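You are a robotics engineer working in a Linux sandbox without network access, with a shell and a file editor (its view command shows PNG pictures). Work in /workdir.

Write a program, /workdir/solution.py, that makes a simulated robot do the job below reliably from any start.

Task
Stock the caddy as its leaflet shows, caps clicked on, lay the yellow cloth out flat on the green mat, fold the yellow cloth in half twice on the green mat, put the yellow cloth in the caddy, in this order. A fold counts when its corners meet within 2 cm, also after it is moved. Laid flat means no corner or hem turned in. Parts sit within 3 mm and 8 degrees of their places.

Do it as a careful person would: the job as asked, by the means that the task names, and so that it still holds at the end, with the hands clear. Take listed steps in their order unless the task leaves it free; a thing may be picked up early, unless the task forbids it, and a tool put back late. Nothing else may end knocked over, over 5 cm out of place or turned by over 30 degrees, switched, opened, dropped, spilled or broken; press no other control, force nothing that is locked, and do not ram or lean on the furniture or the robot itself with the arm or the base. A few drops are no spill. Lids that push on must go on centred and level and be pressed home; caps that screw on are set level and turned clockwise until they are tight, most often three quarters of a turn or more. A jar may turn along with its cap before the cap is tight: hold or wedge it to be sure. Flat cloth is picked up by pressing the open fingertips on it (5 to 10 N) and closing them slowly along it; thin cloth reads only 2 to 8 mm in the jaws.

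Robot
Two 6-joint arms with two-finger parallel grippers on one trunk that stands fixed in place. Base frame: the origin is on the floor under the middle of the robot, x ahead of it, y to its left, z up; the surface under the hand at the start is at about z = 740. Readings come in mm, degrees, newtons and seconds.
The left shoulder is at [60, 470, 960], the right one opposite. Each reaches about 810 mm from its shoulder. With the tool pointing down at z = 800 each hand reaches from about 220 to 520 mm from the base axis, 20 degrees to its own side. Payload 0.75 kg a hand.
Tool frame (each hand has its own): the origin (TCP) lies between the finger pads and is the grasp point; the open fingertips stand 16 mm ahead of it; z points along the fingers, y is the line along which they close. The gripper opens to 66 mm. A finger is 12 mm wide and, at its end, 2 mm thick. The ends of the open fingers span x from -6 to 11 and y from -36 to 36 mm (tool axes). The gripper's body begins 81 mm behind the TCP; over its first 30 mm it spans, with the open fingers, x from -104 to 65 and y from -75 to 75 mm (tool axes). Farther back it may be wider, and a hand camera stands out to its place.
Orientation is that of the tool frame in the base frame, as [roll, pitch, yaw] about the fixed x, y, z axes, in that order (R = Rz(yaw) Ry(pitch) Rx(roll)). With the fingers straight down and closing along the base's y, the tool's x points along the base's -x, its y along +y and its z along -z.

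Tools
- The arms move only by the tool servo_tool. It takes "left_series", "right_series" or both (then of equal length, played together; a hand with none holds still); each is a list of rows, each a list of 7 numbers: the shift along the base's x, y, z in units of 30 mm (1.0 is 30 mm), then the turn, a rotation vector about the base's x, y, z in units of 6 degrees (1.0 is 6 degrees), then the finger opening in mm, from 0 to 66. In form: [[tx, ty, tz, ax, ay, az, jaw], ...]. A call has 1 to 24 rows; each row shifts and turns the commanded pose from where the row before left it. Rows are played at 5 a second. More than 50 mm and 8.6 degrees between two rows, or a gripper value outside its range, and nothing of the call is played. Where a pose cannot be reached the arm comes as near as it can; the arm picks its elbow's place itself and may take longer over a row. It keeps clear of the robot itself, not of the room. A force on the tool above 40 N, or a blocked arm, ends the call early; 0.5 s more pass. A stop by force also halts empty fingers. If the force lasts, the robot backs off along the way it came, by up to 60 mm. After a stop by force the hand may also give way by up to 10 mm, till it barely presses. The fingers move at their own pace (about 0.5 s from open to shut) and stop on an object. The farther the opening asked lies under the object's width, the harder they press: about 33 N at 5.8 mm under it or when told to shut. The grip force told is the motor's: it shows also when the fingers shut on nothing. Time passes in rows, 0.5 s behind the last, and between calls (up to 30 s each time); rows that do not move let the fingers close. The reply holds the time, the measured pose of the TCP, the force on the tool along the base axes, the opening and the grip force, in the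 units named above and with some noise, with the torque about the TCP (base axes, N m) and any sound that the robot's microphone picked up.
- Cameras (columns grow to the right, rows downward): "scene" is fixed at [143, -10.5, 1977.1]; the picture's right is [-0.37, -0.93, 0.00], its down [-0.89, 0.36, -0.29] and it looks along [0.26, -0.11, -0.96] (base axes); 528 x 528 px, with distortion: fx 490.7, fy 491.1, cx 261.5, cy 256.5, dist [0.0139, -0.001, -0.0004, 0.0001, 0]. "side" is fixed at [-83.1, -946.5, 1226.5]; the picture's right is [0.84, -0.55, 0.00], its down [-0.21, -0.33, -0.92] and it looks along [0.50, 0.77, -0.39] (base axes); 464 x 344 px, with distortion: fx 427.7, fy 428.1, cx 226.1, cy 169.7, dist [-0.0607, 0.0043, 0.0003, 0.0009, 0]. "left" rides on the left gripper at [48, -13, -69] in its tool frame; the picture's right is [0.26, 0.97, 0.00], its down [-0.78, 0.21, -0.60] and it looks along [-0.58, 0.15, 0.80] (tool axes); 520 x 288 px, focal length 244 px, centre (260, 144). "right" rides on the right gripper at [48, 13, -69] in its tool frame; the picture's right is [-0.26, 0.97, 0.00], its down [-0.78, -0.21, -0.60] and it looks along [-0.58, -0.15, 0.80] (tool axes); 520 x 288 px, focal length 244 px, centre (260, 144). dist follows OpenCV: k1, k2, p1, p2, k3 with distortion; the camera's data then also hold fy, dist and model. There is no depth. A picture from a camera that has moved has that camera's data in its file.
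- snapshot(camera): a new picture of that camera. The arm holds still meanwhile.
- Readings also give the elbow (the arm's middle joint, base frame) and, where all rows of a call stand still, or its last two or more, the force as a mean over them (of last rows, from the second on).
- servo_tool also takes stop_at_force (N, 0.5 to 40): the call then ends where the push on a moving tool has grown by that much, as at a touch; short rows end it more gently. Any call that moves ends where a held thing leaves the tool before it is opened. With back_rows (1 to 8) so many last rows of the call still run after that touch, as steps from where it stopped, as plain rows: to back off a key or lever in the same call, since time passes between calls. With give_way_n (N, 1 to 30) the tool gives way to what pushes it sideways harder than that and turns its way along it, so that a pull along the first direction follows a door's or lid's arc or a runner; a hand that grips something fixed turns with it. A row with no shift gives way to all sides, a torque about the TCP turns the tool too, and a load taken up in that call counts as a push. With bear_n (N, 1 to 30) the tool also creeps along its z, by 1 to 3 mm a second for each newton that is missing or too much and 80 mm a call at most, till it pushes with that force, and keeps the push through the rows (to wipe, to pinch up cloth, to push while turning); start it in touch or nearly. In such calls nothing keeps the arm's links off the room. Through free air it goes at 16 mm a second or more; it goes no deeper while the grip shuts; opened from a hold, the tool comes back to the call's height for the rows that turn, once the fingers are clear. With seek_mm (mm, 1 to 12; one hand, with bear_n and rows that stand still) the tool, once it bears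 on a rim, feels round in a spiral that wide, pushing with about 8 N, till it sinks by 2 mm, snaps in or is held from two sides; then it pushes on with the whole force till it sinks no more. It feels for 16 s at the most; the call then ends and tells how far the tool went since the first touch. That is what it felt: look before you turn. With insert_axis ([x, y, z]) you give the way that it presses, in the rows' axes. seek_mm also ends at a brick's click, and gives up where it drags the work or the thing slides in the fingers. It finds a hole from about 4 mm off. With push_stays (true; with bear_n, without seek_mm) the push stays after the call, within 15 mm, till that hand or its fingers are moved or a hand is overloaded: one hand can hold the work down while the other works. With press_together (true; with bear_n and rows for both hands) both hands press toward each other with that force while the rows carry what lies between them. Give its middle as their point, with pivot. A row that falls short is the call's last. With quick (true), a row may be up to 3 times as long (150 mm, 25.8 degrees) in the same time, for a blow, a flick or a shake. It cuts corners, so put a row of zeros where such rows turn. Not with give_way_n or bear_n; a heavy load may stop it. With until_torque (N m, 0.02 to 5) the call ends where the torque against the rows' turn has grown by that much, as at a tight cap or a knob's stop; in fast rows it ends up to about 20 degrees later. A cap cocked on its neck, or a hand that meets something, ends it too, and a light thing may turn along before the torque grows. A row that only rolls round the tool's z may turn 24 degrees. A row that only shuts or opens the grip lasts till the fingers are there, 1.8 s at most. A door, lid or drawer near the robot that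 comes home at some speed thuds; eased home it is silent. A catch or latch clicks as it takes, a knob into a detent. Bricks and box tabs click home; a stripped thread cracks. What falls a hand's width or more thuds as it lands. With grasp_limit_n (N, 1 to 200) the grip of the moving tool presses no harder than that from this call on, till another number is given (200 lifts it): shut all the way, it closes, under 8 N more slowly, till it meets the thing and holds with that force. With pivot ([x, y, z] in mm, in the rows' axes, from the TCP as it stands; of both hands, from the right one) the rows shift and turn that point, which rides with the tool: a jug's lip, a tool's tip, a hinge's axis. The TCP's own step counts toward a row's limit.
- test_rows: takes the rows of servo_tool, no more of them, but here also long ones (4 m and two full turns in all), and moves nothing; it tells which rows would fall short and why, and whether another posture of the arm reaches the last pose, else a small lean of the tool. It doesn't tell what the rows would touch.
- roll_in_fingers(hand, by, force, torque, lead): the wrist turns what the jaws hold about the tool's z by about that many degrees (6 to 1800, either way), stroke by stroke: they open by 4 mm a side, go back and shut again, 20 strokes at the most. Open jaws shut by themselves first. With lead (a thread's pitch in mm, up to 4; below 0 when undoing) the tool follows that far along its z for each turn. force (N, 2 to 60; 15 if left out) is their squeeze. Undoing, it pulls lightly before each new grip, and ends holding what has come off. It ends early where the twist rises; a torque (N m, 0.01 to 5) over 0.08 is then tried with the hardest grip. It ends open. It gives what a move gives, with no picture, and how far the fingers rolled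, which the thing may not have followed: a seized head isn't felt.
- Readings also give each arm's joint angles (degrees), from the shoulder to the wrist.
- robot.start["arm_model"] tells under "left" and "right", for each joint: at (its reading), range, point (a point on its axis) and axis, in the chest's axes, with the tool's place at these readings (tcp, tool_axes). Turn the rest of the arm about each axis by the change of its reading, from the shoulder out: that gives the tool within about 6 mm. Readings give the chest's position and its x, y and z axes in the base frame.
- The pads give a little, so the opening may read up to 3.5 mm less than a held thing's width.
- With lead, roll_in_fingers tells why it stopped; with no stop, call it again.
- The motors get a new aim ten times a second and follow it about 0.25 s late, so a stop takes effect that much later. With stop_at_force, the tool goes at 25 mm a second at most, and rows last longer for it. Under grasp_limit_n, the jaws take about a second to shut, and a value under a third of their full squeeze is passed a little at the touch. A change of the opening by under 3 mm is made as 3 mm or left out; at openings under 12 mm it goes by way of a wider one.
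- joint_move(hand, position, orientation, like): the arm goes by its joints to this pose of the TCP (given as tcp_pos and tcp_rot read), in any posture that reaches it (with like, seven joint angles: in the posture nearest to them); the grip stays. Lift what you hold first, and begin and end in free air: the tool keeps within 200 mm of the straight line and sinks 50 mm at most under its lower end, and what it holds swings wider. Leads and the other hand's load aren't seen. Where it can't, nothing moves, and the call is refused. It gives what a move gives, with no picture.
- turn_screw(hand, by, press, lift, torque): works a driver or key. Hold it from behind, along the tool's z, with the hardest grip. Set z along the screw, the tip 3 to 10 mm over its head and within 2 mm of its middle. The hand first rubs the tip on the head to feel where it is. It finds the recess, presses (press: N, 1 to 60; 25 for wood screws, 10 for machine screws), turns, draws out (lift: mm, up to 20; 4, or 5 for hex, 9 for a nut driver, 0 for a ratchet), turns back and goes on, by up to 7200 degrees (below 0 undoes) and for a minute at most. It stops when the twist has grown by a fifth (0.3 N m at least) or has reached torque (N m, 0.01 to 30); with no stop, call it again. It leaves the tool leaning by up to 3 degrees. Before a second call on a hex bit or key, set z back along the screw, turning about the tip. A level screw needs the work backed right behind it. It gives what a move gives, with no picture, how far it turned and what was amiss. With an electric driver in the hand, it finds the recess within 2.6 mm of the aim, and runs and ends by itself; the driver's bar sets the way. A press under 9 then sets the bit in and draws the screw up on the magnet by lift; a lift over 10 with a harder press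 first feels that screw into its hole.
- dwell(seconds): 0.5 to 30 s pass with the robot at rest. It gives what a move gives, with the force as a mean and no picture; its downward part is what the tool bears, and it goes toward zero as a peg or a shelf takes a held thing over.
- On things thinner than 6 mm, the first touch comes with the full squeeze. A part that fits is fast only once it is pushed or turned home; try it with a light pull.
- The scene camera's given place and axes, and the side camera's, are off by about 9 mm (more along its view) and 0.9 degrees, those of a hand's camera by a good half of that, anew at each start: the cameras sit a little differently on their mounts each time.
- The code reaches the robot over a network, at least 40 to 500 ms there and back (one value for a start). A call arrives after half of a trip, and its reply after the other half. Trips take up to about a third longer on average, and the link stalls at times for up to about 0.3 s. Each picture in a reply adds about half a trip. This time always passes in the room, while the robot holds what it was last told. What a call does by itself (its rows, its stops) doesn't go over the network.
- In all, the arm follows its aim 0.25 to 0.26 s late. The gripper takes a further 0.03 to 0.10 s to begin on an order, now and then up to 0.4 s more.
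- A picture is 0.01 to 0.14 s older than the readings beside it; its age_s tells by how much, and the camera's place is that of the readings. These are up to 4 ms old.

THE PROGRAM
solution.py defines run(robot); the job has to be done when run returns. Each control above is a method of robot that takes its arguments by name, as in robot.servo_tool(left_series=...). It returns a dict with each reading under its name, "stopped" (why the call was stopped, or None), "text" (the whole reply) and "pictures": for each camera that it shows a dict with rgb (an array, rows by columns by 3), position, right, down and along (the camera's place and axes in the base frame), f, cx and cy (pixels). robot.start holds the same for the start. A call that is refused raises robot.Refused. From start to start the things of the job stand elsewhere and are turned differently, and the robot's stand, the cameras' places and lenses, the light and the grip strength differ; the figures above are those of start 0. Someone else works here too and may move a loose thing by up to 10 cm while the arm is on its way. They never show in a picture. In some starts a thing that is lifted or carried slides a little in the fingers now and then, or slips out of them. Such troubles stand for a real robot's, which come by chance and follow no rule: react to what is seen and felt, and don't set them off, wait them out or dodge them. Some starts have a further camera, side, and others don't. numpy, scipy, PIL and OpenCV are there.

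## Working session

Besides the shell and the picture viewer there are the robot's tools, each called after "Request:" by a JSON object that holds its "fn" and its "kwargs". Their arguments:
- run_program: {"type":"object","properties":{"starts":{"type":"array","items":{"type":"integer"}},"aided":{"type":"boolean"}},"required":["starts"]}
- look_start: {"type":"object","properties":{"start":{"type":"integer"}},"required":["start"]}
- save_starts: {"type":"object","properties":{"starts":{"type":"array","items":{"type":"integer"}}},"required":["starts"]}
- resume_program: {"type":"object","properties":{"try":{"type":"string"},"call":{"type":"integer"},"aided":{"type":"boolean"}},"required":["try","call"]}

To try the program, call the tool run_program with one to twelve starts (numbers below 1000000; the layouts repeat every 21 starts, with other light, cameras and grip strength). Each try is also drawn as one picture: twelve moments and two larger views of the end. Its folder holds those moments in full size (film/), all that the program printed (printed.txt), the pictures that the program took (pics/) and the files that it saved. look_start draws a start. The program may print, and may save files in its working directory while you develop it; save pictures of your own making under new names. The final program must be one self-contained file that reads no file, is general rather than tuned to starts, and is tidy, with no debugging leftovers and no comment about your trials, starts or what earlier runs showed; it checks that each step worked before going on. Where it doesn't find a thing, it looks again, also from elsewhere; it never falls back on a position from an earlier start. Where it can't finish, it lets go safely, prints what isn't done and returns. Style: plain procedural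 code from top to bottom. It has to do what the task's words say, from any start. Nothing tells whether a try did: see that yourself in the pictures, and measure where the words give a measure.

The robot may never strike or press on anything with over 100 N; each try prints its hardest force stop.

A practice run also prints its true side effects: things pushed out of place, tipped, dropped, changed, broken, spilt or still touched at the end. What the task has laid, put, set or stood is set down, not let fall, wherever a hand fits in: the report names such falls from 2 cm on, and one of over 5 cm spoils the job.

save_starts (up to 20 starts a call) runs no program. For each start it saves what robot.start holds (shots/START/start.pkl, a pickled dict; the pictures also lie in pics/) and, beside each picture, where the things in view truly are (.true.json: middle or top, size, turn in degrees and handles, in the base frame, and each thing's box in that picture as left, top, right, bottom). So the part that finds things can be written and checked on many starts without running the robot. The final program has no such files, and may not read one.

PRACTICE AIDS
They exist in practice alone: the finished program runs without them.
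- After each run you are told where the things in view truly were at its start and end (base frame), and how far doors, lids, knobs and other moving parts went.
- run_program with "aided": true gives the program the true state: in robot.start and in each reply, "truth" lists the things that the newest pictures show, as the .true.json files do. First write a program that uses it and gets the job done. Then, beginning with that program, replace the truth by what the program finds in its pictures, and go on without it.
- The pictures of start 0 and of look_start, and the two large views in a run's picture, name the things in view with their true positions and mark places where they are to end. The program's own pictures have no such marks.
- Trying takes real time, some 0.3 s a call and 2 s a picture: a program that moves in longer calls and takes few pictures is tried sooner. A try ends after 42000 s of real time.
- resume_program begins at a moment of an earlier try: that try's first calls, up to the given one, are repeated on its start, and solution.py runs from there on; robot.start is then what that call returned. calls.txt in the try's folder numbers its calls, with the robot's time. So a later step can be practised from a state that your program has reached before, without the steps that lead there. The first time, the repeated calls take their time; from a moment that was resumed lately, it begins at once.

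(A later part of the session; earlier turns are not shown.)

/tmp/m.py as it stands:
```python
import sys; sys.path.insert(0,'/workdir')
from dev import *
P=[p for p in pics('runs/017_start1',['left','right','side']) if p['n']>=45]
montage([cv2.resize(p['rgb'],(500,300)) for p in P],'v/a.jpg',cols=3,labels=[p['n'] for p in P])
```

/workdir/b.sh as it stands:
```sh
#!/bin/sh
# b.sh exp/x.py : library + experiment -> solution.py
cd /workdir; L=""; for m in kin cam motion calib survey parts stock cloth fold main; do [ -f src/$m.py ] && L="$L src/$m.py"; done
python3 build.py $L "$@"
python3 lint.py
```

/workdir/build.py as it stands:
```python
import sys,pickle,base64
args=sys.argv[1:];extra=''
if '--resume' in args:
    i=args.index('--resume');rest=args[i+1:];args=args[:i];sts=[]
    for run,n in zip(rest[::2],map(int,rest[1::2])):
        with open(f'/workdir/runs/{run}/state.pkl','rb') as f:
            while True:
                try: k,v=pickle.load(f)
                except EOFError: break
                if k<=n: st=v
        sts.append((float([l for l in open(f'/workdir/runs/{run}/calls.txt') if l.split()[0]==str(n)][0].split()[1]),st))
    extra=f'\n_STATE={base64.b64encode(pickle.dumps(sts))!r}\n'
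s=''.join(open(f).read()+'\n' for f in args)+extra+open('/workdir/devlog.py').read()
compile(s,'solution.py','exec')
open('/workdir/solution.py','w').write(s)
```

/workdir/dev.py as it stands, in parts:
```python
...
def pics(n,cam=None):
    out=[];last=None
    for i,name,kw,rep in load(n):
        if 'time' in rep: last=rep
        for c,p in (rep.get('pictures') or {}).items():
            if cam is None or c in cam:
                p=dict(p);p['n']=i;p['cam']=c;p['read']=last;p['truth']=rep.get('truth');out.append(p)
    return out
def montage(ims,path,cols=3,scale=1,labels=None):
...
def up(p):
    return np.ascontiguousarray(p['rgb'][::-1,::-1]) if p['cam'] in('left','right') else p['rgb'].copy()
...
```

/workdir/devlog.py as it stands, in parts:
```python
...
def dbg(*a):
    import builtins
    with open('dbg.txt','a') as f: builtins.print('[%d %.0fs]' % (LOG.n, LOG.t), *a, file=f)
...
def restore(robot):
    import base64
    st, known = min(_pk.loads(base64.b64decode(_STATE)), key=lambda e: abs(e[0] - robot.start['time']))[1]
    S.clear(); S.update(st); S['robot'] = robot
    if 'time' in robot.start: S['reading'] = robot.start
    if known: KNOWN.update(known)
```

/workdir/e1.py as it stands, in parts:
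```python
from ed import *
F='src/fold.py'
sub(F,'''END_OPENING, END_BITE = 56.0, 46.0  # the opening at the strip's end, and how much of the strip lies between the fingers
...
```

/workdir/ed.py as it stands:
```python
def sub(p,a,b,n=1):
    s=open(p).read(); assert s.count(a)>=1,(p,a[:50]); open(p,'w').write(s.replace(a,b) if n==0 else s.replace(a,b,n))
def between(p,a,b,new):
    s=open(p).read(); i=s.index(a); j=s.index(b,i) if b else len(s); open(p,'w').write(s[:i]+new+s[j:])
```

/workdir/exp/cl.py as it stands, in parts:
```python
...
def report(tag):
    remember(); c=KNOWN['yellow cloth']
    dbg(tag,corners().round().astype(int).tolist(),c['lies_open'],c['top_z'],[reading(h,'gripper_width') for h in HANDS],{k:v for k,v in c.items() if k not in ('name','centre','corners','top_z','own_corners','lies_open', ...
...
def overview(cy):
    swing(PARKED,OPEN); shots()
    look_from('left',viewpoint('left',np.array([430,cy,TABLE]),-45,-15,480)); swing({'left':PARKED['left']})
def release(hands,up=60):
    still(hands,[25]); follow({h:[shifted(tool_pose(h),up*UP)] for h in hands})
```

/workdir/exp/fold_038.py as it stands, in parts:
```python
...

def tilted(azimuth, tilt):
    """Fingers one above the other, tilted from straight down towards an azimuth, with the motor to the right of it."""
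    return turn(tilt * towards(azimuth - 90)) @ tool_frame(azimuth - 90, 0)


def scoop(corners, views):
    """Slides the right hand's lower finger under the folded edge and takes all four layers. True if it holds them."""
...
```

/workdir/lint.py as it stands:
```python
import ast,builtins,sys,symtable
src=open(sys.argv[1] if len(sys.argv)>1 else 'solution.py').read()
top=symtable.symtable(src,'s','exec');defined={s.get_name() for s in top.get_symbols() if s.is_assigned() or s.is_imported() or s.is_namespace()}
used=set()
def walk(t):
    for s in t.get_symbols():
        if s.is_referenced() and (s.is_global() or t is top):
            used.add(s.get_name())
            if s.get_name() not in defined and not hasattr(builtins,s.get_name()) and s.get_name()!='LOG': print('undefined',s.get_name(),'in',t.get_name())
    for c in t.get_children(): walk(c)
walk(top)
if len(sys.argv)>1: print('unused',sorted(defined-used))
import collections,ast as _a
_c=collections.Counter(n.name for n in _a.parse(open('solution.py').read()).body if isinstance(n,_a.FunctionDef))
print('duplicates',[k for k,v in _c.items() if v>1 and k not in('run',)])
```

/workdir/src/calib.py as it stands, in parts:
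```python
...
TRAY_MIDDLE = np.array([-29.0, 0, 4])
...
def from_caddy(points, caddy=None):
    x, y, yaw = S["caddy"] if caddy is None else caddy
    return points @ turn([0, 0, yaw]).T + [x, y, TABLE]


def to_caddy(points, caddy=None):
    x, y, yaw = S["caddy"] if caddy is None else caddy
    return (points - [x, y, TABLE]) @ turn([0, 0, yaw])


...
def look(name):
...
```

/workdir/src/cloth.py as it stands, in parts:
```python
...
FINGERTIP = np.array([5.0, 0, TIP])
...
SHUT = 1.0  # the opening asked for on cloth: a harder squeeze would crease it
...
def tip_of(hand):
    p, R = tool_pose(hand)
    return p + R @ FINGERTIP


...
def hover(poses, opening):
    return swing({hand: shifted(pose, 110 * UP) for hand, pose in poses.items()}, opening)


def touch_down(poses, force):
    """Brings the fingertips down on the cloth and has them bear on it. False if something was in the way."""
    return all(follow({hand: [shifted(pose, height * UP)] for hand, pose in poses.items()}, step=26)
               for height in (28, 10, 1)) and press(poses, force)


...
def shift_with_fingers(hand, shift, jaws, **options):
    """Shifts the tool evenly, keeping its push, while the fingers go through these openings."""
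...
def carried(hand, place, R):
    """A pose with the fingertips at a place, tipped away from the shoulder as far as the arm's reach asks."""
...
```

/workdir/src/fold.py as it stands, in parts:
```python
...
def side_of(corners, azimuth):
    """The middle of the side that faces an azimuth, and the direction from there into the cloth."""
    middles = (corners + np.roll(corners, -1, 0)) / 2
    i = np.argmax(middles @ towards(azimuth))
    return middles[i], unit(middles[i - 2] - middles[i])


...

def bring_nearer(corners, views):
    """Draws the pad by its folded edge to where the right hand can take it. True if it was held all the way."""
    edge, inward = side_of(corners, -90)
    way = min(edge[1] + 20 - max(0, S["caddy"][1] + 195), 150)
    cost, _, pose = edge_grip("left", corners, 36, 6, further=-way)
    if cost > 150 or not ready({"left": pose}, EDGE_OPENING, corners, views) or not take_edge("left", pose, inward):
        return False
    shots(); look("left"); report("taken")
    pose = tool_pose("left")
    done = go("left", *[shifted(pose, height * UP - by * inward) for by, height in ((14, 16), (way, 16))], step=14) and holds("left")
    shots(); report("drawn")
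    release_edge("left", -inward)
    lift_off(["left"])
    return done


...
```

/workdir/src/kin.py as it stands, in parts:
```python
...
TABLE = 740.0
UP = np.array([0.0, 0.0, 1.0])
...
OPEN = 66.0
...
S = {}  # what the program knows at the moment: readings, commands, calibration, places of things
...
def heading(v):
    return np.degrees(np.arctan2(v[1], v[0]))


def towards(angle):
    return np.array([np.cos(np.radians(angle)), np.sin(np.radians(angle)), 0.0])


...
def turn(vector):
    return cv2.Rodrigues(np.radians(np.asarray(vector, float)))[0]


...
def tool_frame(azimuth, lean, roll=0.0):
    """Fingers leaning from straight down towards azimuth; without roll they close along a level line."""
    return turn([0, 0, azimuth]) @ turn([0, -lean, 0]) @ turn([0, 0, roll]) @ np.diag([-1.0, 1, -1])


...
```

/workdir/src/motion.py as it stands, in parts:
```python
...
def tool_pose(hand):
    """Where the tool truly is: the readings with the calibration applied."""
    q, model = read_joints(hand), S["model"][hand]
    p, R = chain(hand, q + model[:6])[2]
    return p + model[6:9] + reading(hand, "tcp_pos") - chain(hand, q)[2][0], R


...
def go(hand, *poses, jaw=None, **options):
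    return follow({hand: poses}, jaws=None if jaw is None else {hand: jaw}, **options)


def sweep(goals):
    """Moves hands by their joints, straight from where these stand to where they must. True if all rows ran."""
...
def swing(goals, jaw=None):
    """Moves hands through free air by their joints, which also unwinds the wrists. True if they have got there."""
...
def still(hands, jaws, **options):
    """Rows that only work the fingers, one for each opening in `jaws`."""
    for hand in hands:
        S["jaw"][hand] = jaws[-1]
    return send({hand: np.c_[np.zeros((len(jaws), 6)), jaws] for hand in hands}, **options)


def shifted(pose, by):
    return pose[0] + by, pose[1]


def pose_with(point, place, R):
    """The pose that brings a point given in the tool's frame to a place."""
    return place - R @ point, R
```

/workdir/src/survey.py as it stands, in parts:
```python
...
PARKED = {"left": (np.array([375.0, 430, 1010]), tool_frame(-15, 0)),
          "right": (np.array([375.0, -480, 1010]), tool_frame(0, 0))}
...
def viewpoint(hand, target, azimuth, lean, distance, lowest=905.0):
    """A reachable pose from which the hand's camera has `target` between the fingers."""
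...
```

View /workdir/v/a.jpg

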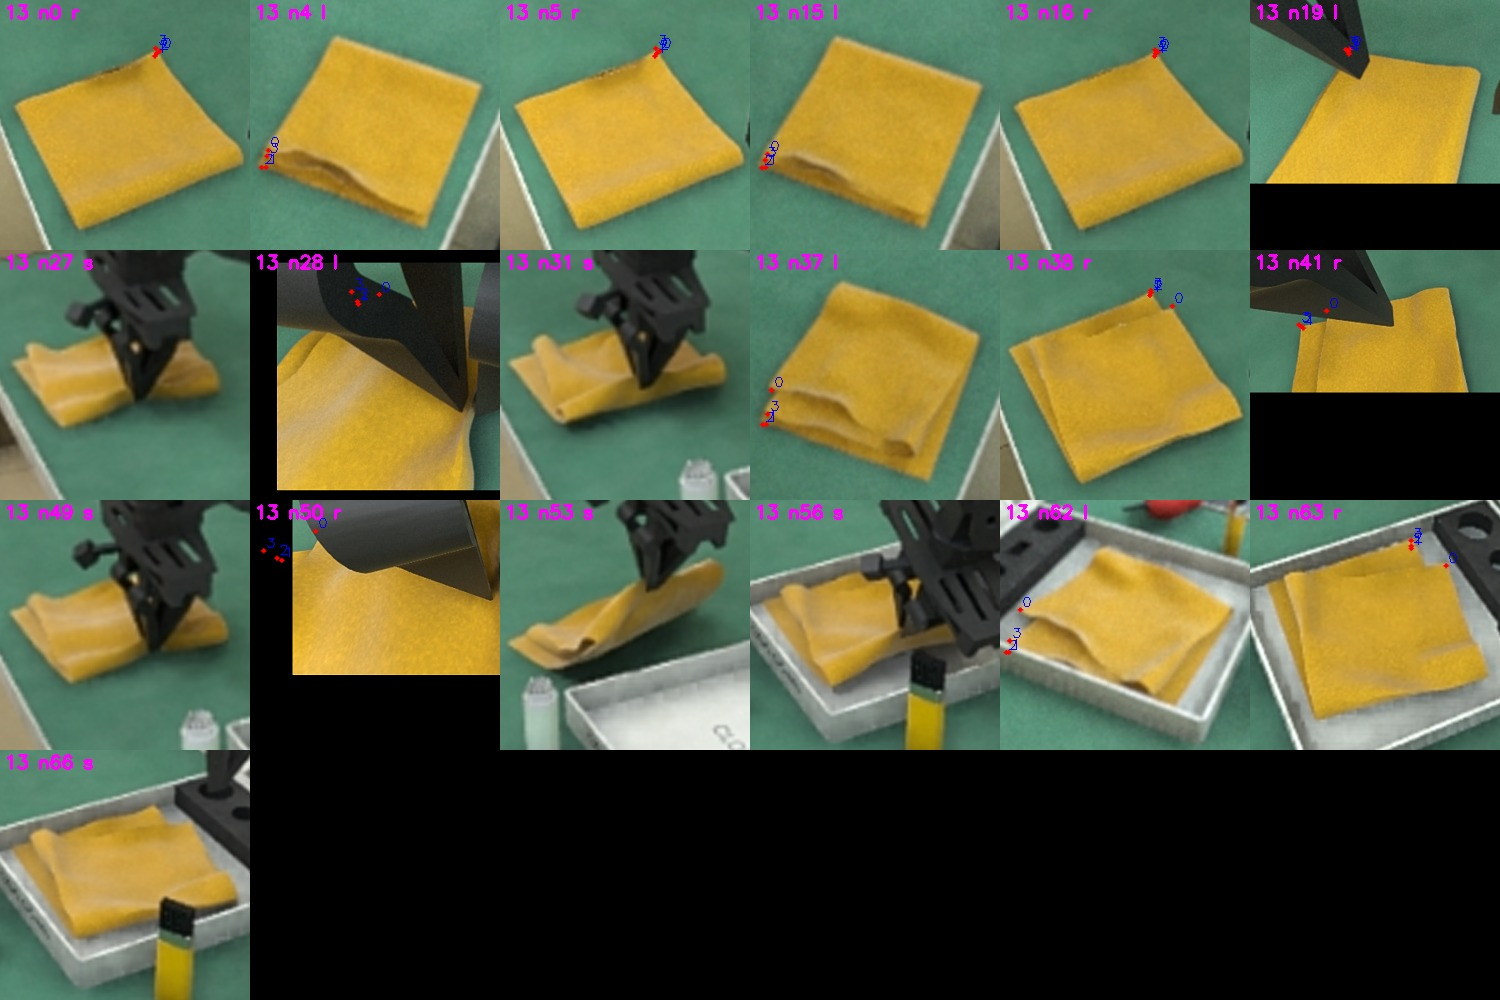

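```bash
cd /workdir
cat > exp/f11.py <<'E'
def run(robot):
    restore(robot); dbg(V)
    corners=np.c_[np.array([[276.,105],[427,107],[417,258],[271,250]]),np.full(4,TABLE)]
    edge, inward = side_of(corners, -90)
    lower = FINGERTIP + [0, -V['open'] / 2, 0]
    R = tilted(heading(inward), V['tilt'])
    poses = {"right": pose_with(lower, edge + V['land'] * inward, R)}
    swing({'left':viewpoint('left',edge+[-45,15,15],-35,28,215,800)},OPEN)
    hover(poses,V['open']); touch_down({'right':shifted(poses['right'],-8*inward)} if V['land']>-8 else poses, 3)
    def low(): p,R=tool_pose('right'); return p+R@lower-edge
    dbg('down',low())
    for _ in range(2):
        p, R = tool_pose("right")
        go("right", (p + (edge + V['bite'] * inward - p - R @ lower) * [1, 1, 0], R), step=8, push=-V['push'] * UP)
    dbg('in',low()); look('left'); report('scooped')
    S['push']['right']=np.zeros(3)
    shift_with_fingers('right', V['fwd']*inward+V['up']*UP, np.arange(SHUT, V['open'] - 3, 5)[::-1], grasp_limit_n=V['grip'])
    still(['right'],[SHUT]*2); look('left'); report('taken'); dbg(tip_of('right')-edge)
    tip, azimuth = tip_of("right"), S["caddy"][2] + 90
    start = to_caddy(tip)[1]
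    stations = [(tip - 25 * towards(azimuth) + 20 * UP, V['tilt'])] + [
        (from_caddy(np.array([TRAY_MIDDLE[0], y, height])), tilt)
        for y, height, tilt in ((min(start - 110, 150), 72, 48), (10, 72, 42), (-25, 58, 36), (-52, 38, 30), (-62, 26, 30))]
    way = [carried("right", place, turn(-10 * towards(azimuth) * (i > 1)) @ tilted(azimuth, tilt)) for i, (place, tilt) in enumerate(stations)]
    go("right", way[0], step=20); look('left'); report('lifted')
    go("right", way[1], step=20); look('scene'); report('hang')
    go("right", *way[2:], step=16); look('scene'); report('laid')
E
cat > v.sh <<'E'
#!/bin/sh
# v.sh exp/fN.py RUN CALL "dict(...)" : resume experiment with parameters V
cd /workdir; echo "V=dict($4)" > exp/_v.py; ./b.sh exp/cl.py exp/_v.py $1 --resume $2 $3 | grep -v "TAB\|release"; true
E
chmod +x v.sh; ./v.sh exp/f11.py 038_start13 143 "open=36,tilt=50,land=-10,bite=9,push=0.5,fwd=0,up=0,grip=12"
```

```text
undefined tilted in run
```

Request:
{"fn": "resume_program", "kwargs": {"try": "038_start13", "call": 143, "aided": true}}

```text
start 13: the program crashed; ended at 224 s after 0 calls; force stops 0; side effects: none; picture: runs/040_start13/film.png
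truly, at the start (base frame, mm): blue spray bottle middle [504.0, 33.0, 793.0], turned 24.0 degrees; swab tube middle [326.0, -223.0, 781.0], turned 152.0 degrees; yellow dusting brush middle [424.0, -403.0, 785.0], turned -61.0 degrees; red air puffer middle [382.0, -82.0, 796.0], turned 68.0 degrees; orange spray cap middle [317.0, -281.0, 752.0], turned 93.0 degrees; green swab lid middle [374.0, -415.0, 748.0], turned -58.0 degrees; yellow cloth middle [426.0, 8.0, 758.0], its own corners [[401.0, 60.0, 741.0], [340.0, 4.0, 748.0], [508.0, -81.0, 741.0], [476.0, 65.0, 763.0]], 27% lying open; green mat top [574.0, 15.0, 740.0], turned -90.0 degrees; caddy top [471.0, -260.0, 744.0], turned -90.0 degrees; white cleaning caddy middle [500.0, -260.0, 754.0], turned -90.0 degrees; caddy leaflet middle [753.0, -246.0, 873.0], turned -90.0 degrees; brass thumb nut middle [357.0, -570.0, 750.0], turned -90.0 degrees
truly, at the end (base frame, mm): blue spray bottle middle [515.0, -543.0, 757.0], turned 85.0 degrees; swab tube middle [326.0, -223.0, 781.0], turned 152.0 degrees; yellow dusting brush middle [424.0, -403.0, 785.0], turned -61.0 degrees; red air puffer middle [519.0, -435.0, 763.0], turned -8.0 degrees; orange spray cap middle [317.0, -281.0, 752.0], turned 93.0 degrees; green swab lid middle [374.0, -415.0, 748.0], turned -58.0 degrees; yellow cloth middle [353.0, 186.0, 744.0], its own corners [[419.0, 251.0, 755.0], [419.0, 260.0, 741.0], [422.0, 262.0, 742.0], [417.0, 256.0, 755.0]], 27% lying open; green mat top [574.0, 15.0, 740.0], turned -90.0 degrees; caddy top [471.0, -260.0, 744.0], turned -90.0 degrees
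Traceback (most recent call last):
  File "solution.py", line 2214, in run
    _run(lg)
    ~~~~^^^^
  File "solution.py", line 2163, in run
    R = tilted(heading(inward), V['tilt'])
        ^^^^^^
NameError: name 'tilted' is not defined. Did you mean: 'tilt'?
```

```bash
cd /workdir; ./v.sh exp/f11.py 038_start13 143 "open=66,tilt=58,land=-12,bite=22,push=0.5,fwd=-8,up=12,grip=12"
```

```text
undefined tilted in run
```

Request:
{"fn": "resume_program", "kwargs": {"try": "038_start13", "call": 143, "aided": true}}

```text
start 13: the program crashed; ended at 224 s after 0 calls; force stops 0; side effects: none; picture: runs/041_start13/film.png
truly, at the start (base frame, mm): blue spray bottle middle [504.0, 33.0, 793.0], turned 24.0 degrees; swab tube middle [326.0, -223.0, 781.0], turned 152.0 degrees; yellow dusting brush middle [424.0, -403.0, 785.0], turned -61.0 degrees; red air puffer middle [382.0, -82.0, 796.0], turned 68.0 degrees; orange spray cap middle [317.0, -281.0, 752.0], turned 93.0 degrees; green swab lid middle [374.0, -415.0, 748.0], turned -58.0 degrees; yellow cloth middle [426.0, 8.0, 758.0], its own corners [[401.0, 60.0, 741.0], [340.0, 4.0, 748.0], [508.0, -81.0, 741.0], [476.0, 65.0, 763.0]], 27% lying open; green mat top [574.0, 15.0, 740.0], turned -90.0 degrees; caddy top [471.0, -260.0, 744.0], turned -90.0 degrees; white cleaning caddy middle [500.0, -260.0, 754.0], turned -90.0 degrees; caddy leaflet middle [753.0, -246.0, 873.0], turned -90.0 degrees; brass thumb nut middle [357.0, -570.0, 750.0], turned -90.0 degrees
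truly, at the end (base frame, mm): blue spray bottle middle [515.0, -543.0, 757.0], turned 85.0 degrees; swab tube middle [326.0, -223.0, 781.0], turned 152.0 degrees; yellow dusting brush middle [424.0, -403.0, 785.0], turned -61.0 degrees; red air puffer middle [519.0, -435.0, 763.0], turned -8.0 degrees; orange spray cap middle [317.0, -281.0, 752.0], turned 93.0 degrees; green swab lid middle [374.0, -415.0, 748.0], turned -58.0 degrees; yellow cloth middle [353.0, 186.0, 744.0], its own corners [[419.0, 251.0, 755.0], [419.0, 260.0, 741.0], [422.0, 262.0, 742.0], [417.0, 256.0, 755.0]], 27% lying open; green mat top [574.0, 15.0, 740.0], turned -90.0 degrees; caddy top [471.0, -260.0, 744.0], turned -90.0 degrees
Traceback (most recent call last):
  File "solution.py", line 2214, in run
    _run(lg)
    ~~~~^^^^
  File "solution.py", line 2163, in run
    R = tilted(heading(inward), V['tilt'])
        ^^^^^^
NameError: name 'tilted' is not defined. Did you mean: 'tilt'?
```

```bash
cd /workdir; cut -c1-200 runs/040_start13/dbg.txt runs/041_start13/dbg.txt; cat > lv.py <<'E'
# lv.py CAM RUN_startN.. : raw pictures of one camera
from dev import *
import sys
ims=[];lab=[]
for r in sys.argv[2:]:
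    for p in pics('runs/'+r,sys.argv[1].split(','))[0:]:
        if p['n']>0: ims.append(up(p));lab.append(f"{r[:3]} n{p['n']}")
montage(ims,'v/a.jpg',cols=3,labels=lab)
E
python3 lv.py left 040_start13 041_start13
```

```text
[0 0s] {'open': 36, 'tilt': 50, 'land': -10, 'bite': 9, 'push': 0.5, 'fwd': 0, 'up': 0, 'grip': 12}
[0 0s] {'open': 66, 'tilt': 58, 'land': -12, 'bite': 22, 'push': 0.5, 'fwd': -8, 'up': 12, 'grip': 12}Traceback (most recent call last):
  File "/workdir/lv.py", line 8, in <module>
    montage(ims,'v/a.jpg',cols=3,labels=lab)
    ~~~~~~~^^^^^^^^^^^^^^^^^^^^^^^^^^^^^^^^^
  File "/workdir/dev.py", line 22, in montage
    h=max(i.shape[0] for i in ims);w=max(i.shape[1] for i in ims)
ValueError: max() iterable argument is empty
```

View /workdir/v/a.jpg

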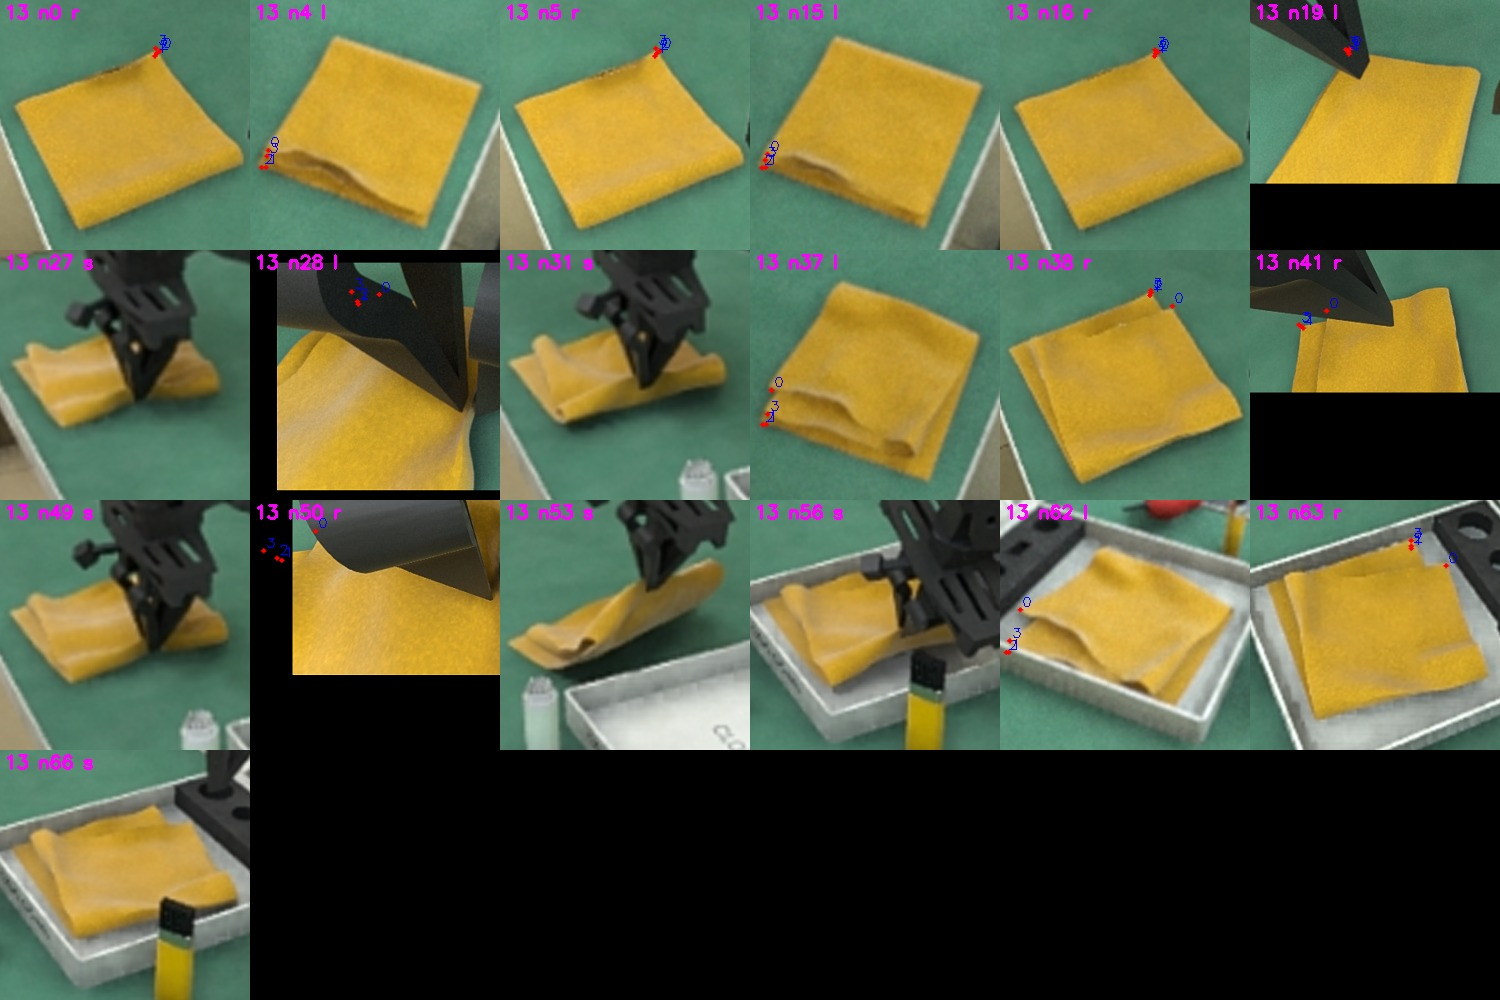

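```bash
cd /workdir && python3 - <<'E'
from ed import *
sub('src/fold.py','def bring_nearer','''def tilted(azimuth, tilt):
    """Fingers one above the other, tilted from straight down towards an azimuth, with the motor to the right of it."""
    return turn(tilt * towards(azimuth - 90)) @ tool_frame(azimuth - 90, 0)


def bring_nearer''')
E
./v.sh exp/f11.py 038_start13 143 "open=36,tilt=50,land=-10,bite=9,push=0.5,fwd=0,up=0,grip=12"
```

```text
(no output)
```

Request:
{"fn": "resume_program", "kwargs": {"try": "038_start13", "call": 143, "aided": true}}

```text
start 13: the program ran to its end; ended at 246 s after 18 calls; force stops 0; side effects: none; picture: runs/042_start13/film.png
truly, at the start (base frame, mm): blue spray bottle middle [504.0, 33.0, 793.0], turned 24.0 degrees; swab tube middle [326.0, -223.0, 781.0], turned 152.0 degrees; yellow dusting brush middle [424.0, -403.0, 785.0], turned -61.0 degrees; red air puffer middle [382.0, -82.0, 796.0], turned 68.0 degrees; orange spray cap middle [317.0, -281.0, 752.0], turned 93.0 degrees; green swab lid middle [374.0, -415.0, 748.0], turned -58.0 degrees; yellow cloth middle [426.0, 8.0, 758.0], its own corners [[401.0, 60.0, 741.0], [340.0, 4.0, 748.0], [508.0, -81.0, 741.0], [476.0, 65.0, 763.0]], 27% lying open; green mat top [574.0, 15.0, 740.0], turned -90.0 degrees; caddy top [471.0, -260.0, 744.0], turned -90.0 degrees; white cleaning caddy middle [500.0, -260.0, 754.0], turned -90.0 degrees; caddy leaflet middle [753.0, -246.0, 873.0], turned -90.0 degrees; brass thumb nut middle [357.0, -570.0, 750.0], turned -90.0 degrees
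truly, at the end (base frame, mm): blue spray bottle middle [515.0, -543.0, 757.0], turned 85.0 degrees; swab tube middle [326.0, -223.0, 781.0], turned 152.0 degrees; yellow dusting brush middle [424.0, -403.0, 785.0], turned -61.0 degrees; red air puffer middle [519.0, -435.0, 763.0], turned -8.0 degrees; orange spray cap middle [317.0, -281.0, 752.0], turned 93.0 degrees; green swab lid middle [374.0, -415.0, 748.0], turned -58.0 degrees; yellow cloth middle [353.0, 186.0, 744.0], its own corners [[419.0, 251.0, 755.0], [419.0, 260.0, 741.0], [422.0, 262.0, 742.0], [417.0, 256.0, 755.0]], 27% lying open; green mat top [574.0, 15.0, 740.0], turned -90.0 degrees; caddy top [471.0, -260.0, 744.0], turned -90.0 degrees; white cleaning caddy middle [500.0, -260.0, 754.0], turned -90.0 degrees; brass thumb nut middle [357.0, -570.0, 750.0], turned -90.0 degrees; finned aluminium block middle [447.0, -598.0, 757.0], turned -86.0 degrees; caddy leaflet middle [753.0, -246.0, 873.0], turned -90.0 degrees; brass thumb nut middle [357.0, -626.0, 750.0], turned -90.0 degrees; burnt processor middle [262.0, -583.0, 755.0], turned -90.0 degrees; pink chip rest middle [262.0, -583.0, 746.0], turned -90.0 degrees
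```

```bash
cd /workdir; ./v.sh exp/f11.py 038_start13 143 "open=66,tilt=58,land=-12,bite=22,push=0.5,fwd=-8,up=12,grip=12"
```

```text
(no output)
```

Request:
{"fn": "resume_program", "kwargs": {"try": "038_start13", "call": 143, "aided": true}}

```text
start 13: the program ran to its end; ended at 247 s after 18 calls; force stops 0; side effects: none; picture: runs/043_start13/film.png
truly, at the start (base frame, mm): blue spray bottle middle [504.0, 33.0, 793.0], turned 24.0 degrees; swab tube middle [326.0, -223.0, 781.0], turned 152.0 degrees; yellow dusting brush middle [424.0, -403.0, 785.0], turned -61.0 degrees; red air puffer middle [382.0, -82.0, 796.0], turned 68.0 degrees; orange spray cap middle [317.0, -281.0, 752.0], turned 93.0 degrees; green swab lid middle [374.0, -415.0, 748.0], turned -58.0 degrees; yellow cloth middle [426.0, 8.0, 758.0], its own corners [[401.0, 60.0, 741.0], [340.0, 4.0, 748.0], [508.0, -81.0, 741.0], [476.0, 65.0, 763.0]], 27% lying open; green mat top [574.0, 15.0, 740.0], turned -90.0 degrees; caddy top [471.0, -260.0, 744.0], turned -90.0 degrees; white cleaning caddy middle [500.0, -260.0, 754.0], turned -90.0 degrees; caddy leaflet middle [753.0, -246.0, 873.0], turned -90.0 degrees; brass thumb nut middle [357.0, -570.0, 750.0], turned -90.0 degrees
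truly, at the end (base frame, mm): blue spray bottle middle [515.0, -543.0, 757.0], turned 85.0 degrees; swab tube middle [326.0, -223.0, 781.0], turned 152.0 degrees; yellow dusting brush middle [424.0, -403.0, 785.0], turned -61.0 degrees; red air puffer middle [519.0, -435.0, 763.0], turned -8.0 degrees; orange spray cap middle [317.0, -281.0, 752.0], turned 93.0 degrees; green swab lid middle [374.0, -415.0, 748.0], turned -58.0 degrees; yellow cloth middle [353.0, 186.0, 744.0], its own corners [[419.0, 251.0, 755.0], [419.0, 260.0, 741.0], [422.0, 262.0, 742.0], [417.0, 256.0, 755.0]], 27% lying open; green mat top [574.0, 15.0, 740.0], turned -90.0 degrees; caddy top [471.0, -260.0, 744.0], turned -90.0 degrees; white cleaning caddy middle [500.0, -260.0, 754.0], turned -90.0 degrees; brass thumb nut middle [357.0, -570.0, 750.0], turned -90.0 degrees; finned aluminium block middle [447.0, -598.0, 757.0], turned -86.0 degrees; caddy leaflet middle [753.0, -246.0, 873.0], turned -90.0 degrees; brass thumb nut middle [357.0, -626.0, 750.0], turned -90.0 degrees; burnt processor middle [262.0, -583.0, 755.0], turned -90.0 degrees; pink chip rest middle [262.0, -583.0, 746.0], turned -90.0 degrees
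```

```bash
cd /workdir; cut -c1-200 runs/042_start13/dbg.txt runs/043_start13/dbg.txt; python3 lv.py left 042_start13 043_start13
```

```text
[0 0s] {'open': 36, 'tilt': 50, 'land': -10, 'bite': 9, 'push': 0.5, 'fwd': 0, 'up': 0, 'grip': 12}
[2 228s] STOP None [('right hand out of reach, approached as far as the arm can', 'row 6 (row 6: the arm would meet the other arm; short by 17.0 mm and 6.0 degrees)')]
[3 229s] STOP None [('right hand out of reach, approached as far as the arm can', 'row 1 (row 1: the arm would meet the other arm; short by 23.0 mm and 6.0 degrees)')]
[4 230s] STOP None [('right hand out of reach, approached as far as the arm can', 'row 1 (row 1: the arm would meet the other arm; short by 22.0 mm and 6.0 degrees)')]
[5 231s] STOP None [('right hand out of reach, approached as far as the arm can', 'row 1 (row 1: the arm would meet the other arm; short by 31.0 mm and 7.0 degrees)')]
[5 231s] down [-98.5 -84.  215.8]
[6 232s] STOP None [('right hand out of reach, approached as far as the arm can', 'row 1 (row 1: the arm would meet the other arm; short by 9.0 mm and 0.0 degrees)')]
[7 232s] STOP None [('right hand out of reach, approached as far as the arm can', 'row 1 (row 1: the arm would meet the other arm; short by 9.0 mm and 0.0 degrees)')]
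[7 232s] in [-98.6 -84.  214.2]
[8 232s] scooped [[418, 250, 755], [418, 259, 741], [421, 261, 742], [416, 255, 755]] 0.27 760.0 [66.1, 37.4] 
[11 236s] taken [[418, 250, 755], [418, 259, 741], [421, 261, 742], [416, 255, 755]] 0.27 760.0 [66.1, 0.0] 
[11 236s] [-112.1  -76.8  219.4]
[13 239s] lifted [[418, 250, 755], [418, 259, 741], [421, 261, 742], [416, 255, 755]] 0.27 760.0 [66.1, 0.0] 
[15 243s] hang [[418, 250, 755], [418, 259, 741], [421, 261, 742], [416, 255, 755]] 0.27 760.0 [66.1, 0.0] 
[17 246s] laid [[418, 250, 755], [418, 259, 741], [421, 261, 742], [416, 255, 755]] 0.27 760.0 [66.1, 0.0] 
[0 0s] {'open': 66, 'tilt': 58, 'land': -12, 'bite': 22, 'push': 0.5, 'fwd': -8, 'up': 12, 'grip': 12}
[2 228s] STOP None [('right hand out of reach, approached as far as the arm can', 'row 6 (row 6: the arm would meet the other arm; short by 16.0 mm and 6.0 degrees)')]
[3 229s] STOP None [('right hand out of reach, approached as far as the arm can', 'row 1 (row 1: the arm would meet the other arm; short by 22.0 mm and 7.0 degrees)')]
[4 230s] STOP None [('right hand out of reach, approached as far as the arm can', 'row 1 (row 1: the arm would meet the other arm; short by 22.0 mm and 7.0 degrees)')]
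[5 231s] STOP None [('right hand out of reach, approached as far as the arm can', 'row 1 (row 1: the arm would meet the other arm; short by 29.0 mm and 7.0 degrees)')]
[5 231s] down [-102.3  -82.1  212.9]
[6 232s] STOP None [('right hand out of reach, approached as far as the arm can', 'row 1 (row 1: the arm would meet the other arm; short by 10.0 mm and 0.0 degrees)')]
[7 232s] STOP None [('right hand out of reach, approached as far as the arm can', 'row 1 (row 1: the arm would meet the other arm; short by 9.0 mm and 0.0 degrees)')]
[7 232s] in [-102.3  -82.2  212.5]
[8 232s] scooped [[418, 250, 755], [418, 259, 741], [421, 261, 742], [416, 255, 755]] 0.27 760.0 [66.1, 65.5] 
[11 237s] taken [[418, 250, 755], [418, 259, 741], [421, 261, 742], [416, 255, 755]] 0.27 760.0 [66.1, 0.0] 
[11 237s] [-128.   -81.8  226. ]
[13 240s] lifted [[418, 250, 755], [418, 259, 741], [421, 261, 742], [416, 255, 755]] 0.27 760.0 [66.1, 0.0] 
[15 244s] hang [[418, 250, 755], [418, 259, 741], [421, 261, 742], [416, 255, 755]] 0.27 760.0 [66.1, 0.0] 
[17 247s] laid [[418, 250, 755], [418, 259, 741], [421, 261, 742], [416, 255, 755]] 0.27 760.0 [66.1, 0.0] 
```

```bash
cd /workdir && python3 - <<'E'
from ed import *
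sub('exp/f11.py',"    swing({'left':viewpoint('left',edge+[-45,15,15],-35,28,215,800)},OPEN)\n","    swing({'left':PARKED['left']})\n")
sub('exp/f11.py',"dbg('in',low()); ","dbg('in',low()); sweep({'left':viewpoint('left',edge+[-35,35,15],-48,25,235,800)}); ")
E
./v.sh exp/f11.py 038_start13 143 "open=36,tilt=50,land=-10,bite=9,push=0.5,fwd=0,up=0,grip=12"
```

```text
(no output)
```

Request:
{"fn": "resume_program", "kwargs": {"try": "038_start13", "call": 143, "aided": true}}

```text
start 13: the program ran to its end; ended at 251 s after 19 calls; force stops 0; side effects: clean cloth is still touched; picture: runs/044_start13/film.png
truly, at the start (base frame, mm): blue spray bottle middle [504.0, 33.0, 793.0], turned 24.0 degrees; swab tube middle [326.0, -223.0, 781.0], turned 152.0 degrees; yellow dusting brush middle [424.0, -403.0, 785.0], turned -61.0 degrees; red air puffer middle [382.0, -82.0, 796.0], turned 68.0 degrees; orange spray cap middle [317.0, -281.0, 752.0], turned 93.0 degrees; green swab lid middle [374.0, -415.0, 748.0], turned -58.0 degrees; yellow cloth middle [426.0, 8.0, 758.0], its own corners [[401.0, 60.0, 741.0], [340.0, 4.0, 748.0], [508.0, -81.0, 741.0], [476.0, 65.0, 763.0]], 27% lying open; green mat top [574.0, 15.0, 740.0], turned -90.0 degrees; caddy top [471.0, -260.0, 744.0], turned -90.0 degrees; white cleaning caddy middle [500.0, -260.0, 754.0], turned -90.0 degrees; caddy leaflet middle [753.0, -246.0, 873.0], turned -90.0 degrees; brass thumb nut middle [357.0, -570.0, 750.0], turned -90.0 degrees
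truly, at the end (base frame, mm): blue spray bottle middle [515.0, -543.0, 757.0], turned 85.0 degrees; swab tube middle [326.0, -223.0, 781.0], turned 152.0 degrees; yellow dusting brush middle [424.0, -403.0, 785.0], turned -61.0 degrees; red air puffer middle [519.0, -435.0, 763.0], turned -8.0 degrees; orange spray cap middle [317.0, -281.0, 752.0], turned 93.0 degrees; green swab lid middle [374.0, -415.0, 748.0], turned -58.0 degrees; yellow cloth middle [473.0, -259.0, 752.0], its own corners [[544.0, -208.0, 758.0], [546.0, -184.0, 745.0], [547.0, -181.0, 746.0], [542.0, -204.0, 758.0]], 26% lying open; green mat top [574.0, 15.0, 740.0], turned -90.0 degrees; caddy top [471.0, -260.0, 744.0], turned -90.0 degrees; white cleaning caddy middle [500.0, -260.0, 754.0], turned -90.0 degrees; brass thumb nut middle [357.0, -570.0, 750.0], turned -90.0 degrees; finned aluminium block middle [447.0, -598.0, 757.0], turned -86.0 degrees; caddy leaflet middle [753.0, -246.0, 873.0], turned -90.0 degrees; brass thumb nut middle [357.0, -626.0, 750.0], turned -90.0 degrees; burnt processor middle [262.0, -583.0, 755.0], turned -90.0 degrees; pink chip rest middle [262.0, -583.0, 746.0], turned -90.0 degrees
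```

```bash
cd /workdir; cut -c1-170 runs/044_start13/dbg.txt; python3 lv.py left 044_start13
```

```text
[0 0s] {'open': 36, 'tilt': 50, 'land': -10, 'bite': 9, 'push': 0.5, 'fwd': 0, 'up': 0, 'grip': 12}
[6 234s] down [  0.3 -10.2  -1.5]
[8 236s] in [ 1.5  8.4 -1.4]
[10 238s] scooped [[418, 250, 755], [418, 259, 741], [421, 261, 742], [416, 255, 755]] 0.27 760.0 [66.1, 37.8] 
[13 243s] taken [[419, 248, 755], [418, 259, 741], [421, 261, 742], [417, 253, 755]] 0.25 764.0 [66.1, 3.8] 
[13 243s] [ 1.3 21.4 12.9]
[15 244s] lifted [[416, 220, 754], [419, 244, 741], [421, 246, 742], [415, 226, 755]] 0.26 774.0 [66.1, 3.8] 
[17 247s] hang [[518, -12, 751], [513, 11, 741], [515, 13, 742], [515, -7, 751]] 0.22 827.0 [66.1, 3.8] 
[19 251s] laid [[539, -210, 758], [542, -186, 745], [543, -183, 746], [537, -206, 758]] 0.26 786.0 [66.1, 3.5] 
```

View /workdir/v/a.jpg

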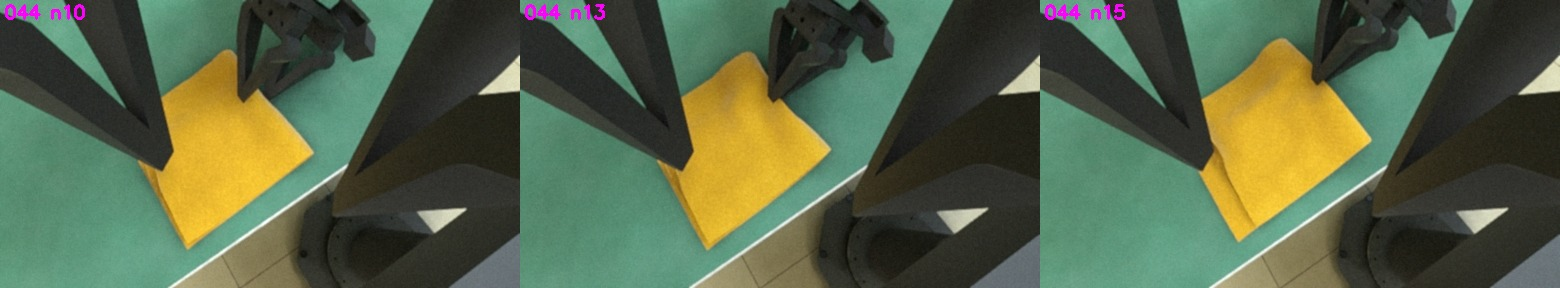

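```bash
cd /workdir && ./v.sh exp/f11.py 038_start13 143 "open=66,tilt=58,land=-12,bite=22,push=0.5,fwd=-10,up=8,grip=12"
```

```text
(no output)
```

Request:
{"fn": "resume_program", "kwargs": {"try": "038_start13", "call": 143, "aided": true}}

```text
start 13: the program ran to its end; ended at 252 s after 19 calls; force stops 0; side effects: clean cloth is still touched; picture: runs/045_start13/film.png
truly, at the start (base frame, mm): blue spray bottle middle [504.0, 33.0, 793.0], turned 24.0 degrees; swab tube middle [326.0, -223.0, 781.0], turned 152.0 degrees; yellow dusting brush middle [424.0, -403.0, 785.0], turned -61.0 degrees; red air puffer middle [382.0, -82.0, 796.0], turned 68.0 degrees; orange spray cap middle [317.0, -281.0, 752.0], turned 93.0 degrees; green swab lid middle [374.0, -415.0, 748.0], turned -58.0 degrees; yellow cloth middle [426.0, 8.0, 758.0], its own corners [[401.0, 60.0, 741.0], [340.0, 4.0, 748.0], [508.0, -81.0, 741.0], [476.0, 65.0, 763.0]], 27% lying open; green mat top [574.0, 15.0, 740.0], turned -90.0 degrees; caddy top [471.0, -260.0, 744.0], turned -90.0 degrees; white cleaning caddy middle [500.0, -260.0, 754.0], turned -90.0 degrees; caddy leaflet middle [753.0, -246.0, 873.0], turned -90.0 degrees; brass thumb nut middle [357.0, -570.0, 750.0], turned -90.0 degrees
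truly, at the end (base frame, mm): blue spray bottle middle [515.0, -543.0, 757.0], turned 85.0 degrees; swab tube middle [326.0, -223.0, 781.0], turned 152.0 degrees; yellow dusting brush middle [424.0, -403.0, 785.0], turned -61.0 degrees; red air puffer middle [519.0, -435.0, 763.0], turned -8.0 degrees; orange spray cap middle [317.0, -281.0, 752.0], turned 93.0 degrees; green swab lid middle [374.0, -415.0, 748.0], turned -58.0 degrees; yellow cloth middle [474.0, -269.0, 753.0], its own corners [[550.0, -223.0, 759.0], [550.0, -199.0, 745.0], [551.0, -196.0, 746.0], [548.0, -219.0, 759.0]], 25% lying open; green mat top [574.0, 15.0, 740.0], turned -90.0 degrees; caddy top [471.0, -260.0, 744.0], turned -90.0 degrees; white cleaning caddy middle [500.0, -260.0, 754.0], turned -90.0 degrees; brass thumb nut middle [357.0, -570.0, 750.0], turned -90.0 degrees; finned aluminium block middle [447.0, -598.0, 757.0], turned -86.0 degrees; caddy leaflet middle [753.0, -246.0, 873.0], turned -90.0 degrees; brass thumb nut middle [357.0, -626.0, 750.0], turned -90.0 degrees; burnt processor middle [262.0, -583.0, 755.0], turned -90.0 degrees; pink chip rest middle [262.0, -583.0, 746.0], turned -90.0 degrees
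```

```bash
cd /workdir && ./v.sh exp/f11.py 038_start13 143 "open=46,tilt=54,land=-12,bite=32,push=0.5,fwd=0,up=0,grip=12"
```

```text
(no output)
```

Request:
{"fn": "resume_program", "kwargs": {"try": "038_start13", "call": 143, "aided": true}}

```text
start 13: the program ran to its end; ended at 252 s after 19 calls; force stops 0; side effects: clean cloth is still touched; picture: runs/046_start13/film.png
truly, at the start (base frame, mm): blue spray bottle middle [504.0, 33.0, 793.0], turned 24.0 degrees; swab tube middle [326.0, -223.0, 781.0], turned 152.0 degrees; yellow dusting brush middle [424.0, -403.0, 785.0], turned -61.0 degrees; red air puffer middle [382.0, -82.0, 796.0], turned 68.0 degrees; orange spray cap middle [317.0, -281.0, 752.0], turned 93.0 degrees; green swab lid middle [374.0, -415.0, 748.0], turned -58.0 degrees; yellow cloth middle [426.0, 8.0, 758.0], its own corners [[401.0, 60.0, 741.0], [340.0, 4.0, 748.0], [508.0, -81.0, 741.0], [476.0, 65.0, 763.0]], 27% lying open; green mat top [574.0, 15.0, 740.0], turned -90.0 degrees; caddy top [471.0, -260.0, 744.0], turned -90.0 degrees; white cleaning caddy middle [500.0, -260.0, 754.0], turned -90.0 degrees; caddy leaflet middle [753.0, -246.0, 873.0], turned -90.0 degrees; brass thumb nut middle [357.0, -570.0, 750.0], turned -90.0 degrees
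truly, at the end (base frame, mm): blue spray bottle middle [515.0, -543.0, 757.0], turned 85.0 degrees; swab tube middle [326.0, -223.0, 781.0], turned 152.0 degrees; yellow dusting brush middle [424.0, -403.0, 785.0], turned -61.0 degrees; red air puffer middle [519.0, -435.0, 763.0], turned -8.0 degrees; orange spray cap middle [317.0, -281.0, 752.0], turned 93.0 degrees; green swab lid middle [374.0, -415.0, 748.0], turned -58.0 degrees; yellow cloth middle [469.0, -267.0, 755.0], its own corners [[549.0, -238.0, 757.0], [542.0, -190.0, 745.0], [542.0, -188.0, 746.0], [533.0, -206.0, 759.0]], 27% lying open; green mat top [574.0, 15.0, 740.0], turned -90.0 degrees; caddy top [471.0, -260.0, 744.0], turned -90.0 degrees; white cleaning caddy middle [500.0, -260.0, 754.0], turned -90.0 degrees; brass thumb nut middle [357.0, -570.0, 750.0], turned -90.0 degrees; finned aluminium block middle [447.0, -598.0, 757.0], turned -86.0 degrees; caddy leaflet middle [753.0, -246.0, 873.0], turned -90.0 degrees; brass thumb nut middle [357.0, -626.0, 750.0], turned -90.0 degrees; burnt processor middle [262.0, -583.0, 755.0], turned -90.0 degrees; pink chip rest middle [262.0, -583.0, 746.0], turned -90.0 degrees
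```

```bash
cd /workdir; cut -c1-170 runs/045_start13/dbg.txt runs/046_start13/dbg.txt; python3 lv.py left 045_start13 046_start13
```

```text
[0 0s] {'open': 66, 'tilt': 58, 'land': -12, 'bite': 22, 'push': 0.5, 'fwd': -10, 'up': 8, 'grip': 12}
[6 234s] down [  2.2 -13.1  -1. ]
[8 236s] in [ 0.3 21.1 -1.9]
[10 238s] scooped [[418, 249, 755], [418, 259, 741], [421, 261, 742], [416, 255, 755]] 0.25 766.0 [66.1, 65.5] 
[13 244s] taken [[419, 246, 755], [418, 259, 741], [421, 261, 742], [418, 252, 755]] 0.24 778.0 [66.1, 3.8] 
[13 244s] [-3.8 28.3 25.5]
[15 245s] lifted [[421, 212, 753], [421, 236, 741], [423, 237, 742], [420, 218, 753]] 0.25 798.0 [66.1, 3.8] 
[17 248s] hang [[540, -28, 750], [536, -4, 741], [538, -2, 742], [539, -22, 749]] 0.22 831.0 [66.1, 3.8] 
[19 252s] laid [[545, -225, 759], [546, -201, 745], [547, -198, 746], [543, -221, 759]] 0.25 791.0 [66.1, 3.8] 
[0 0s] {'open': 46, 'tilt': 54, 'land': -12, 'bite': 32, 'push': 0.5, 'fwd': 0, 'up': 0, 'grip': 12}
[6 234s] down [  2.5 -12.9  -2. ]
[8 236s] in [-0.2 31.4 -2.3]
[10 239s] scooped [[418, 250, 755], [418, 259, 741], [421, 261, 742], [416, 255, 755]] 0.24 769.0 [66.1, 45.5] 
[13 243s] taken [[418, 250, 755], [418, 259, 741], [421, 261, 742], [416, 255, 755]] 0.23 775.0 [66.1, 10.8] 
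[13 243s] [-0.7 46.5 16.7]
[15 244s] lifted [[420, 222, 753], [418, 259, 741], [421, 258, 742], [413, 242, 757]] 0.26 784.0 [66.1, 10.8] 
[17 248s] hang [[526, -37, 748], [508, 8, 741], [510, 8, 743], [505, -9, 755]] 0.23 832.0 [66.1, 10.8] 
[19 251s] laid [[544, -240, 757], [538, -192, 745], [538, -190, 746], [528, -208, 759]] 0.27 797.0 [66.1, 10.8] 
```

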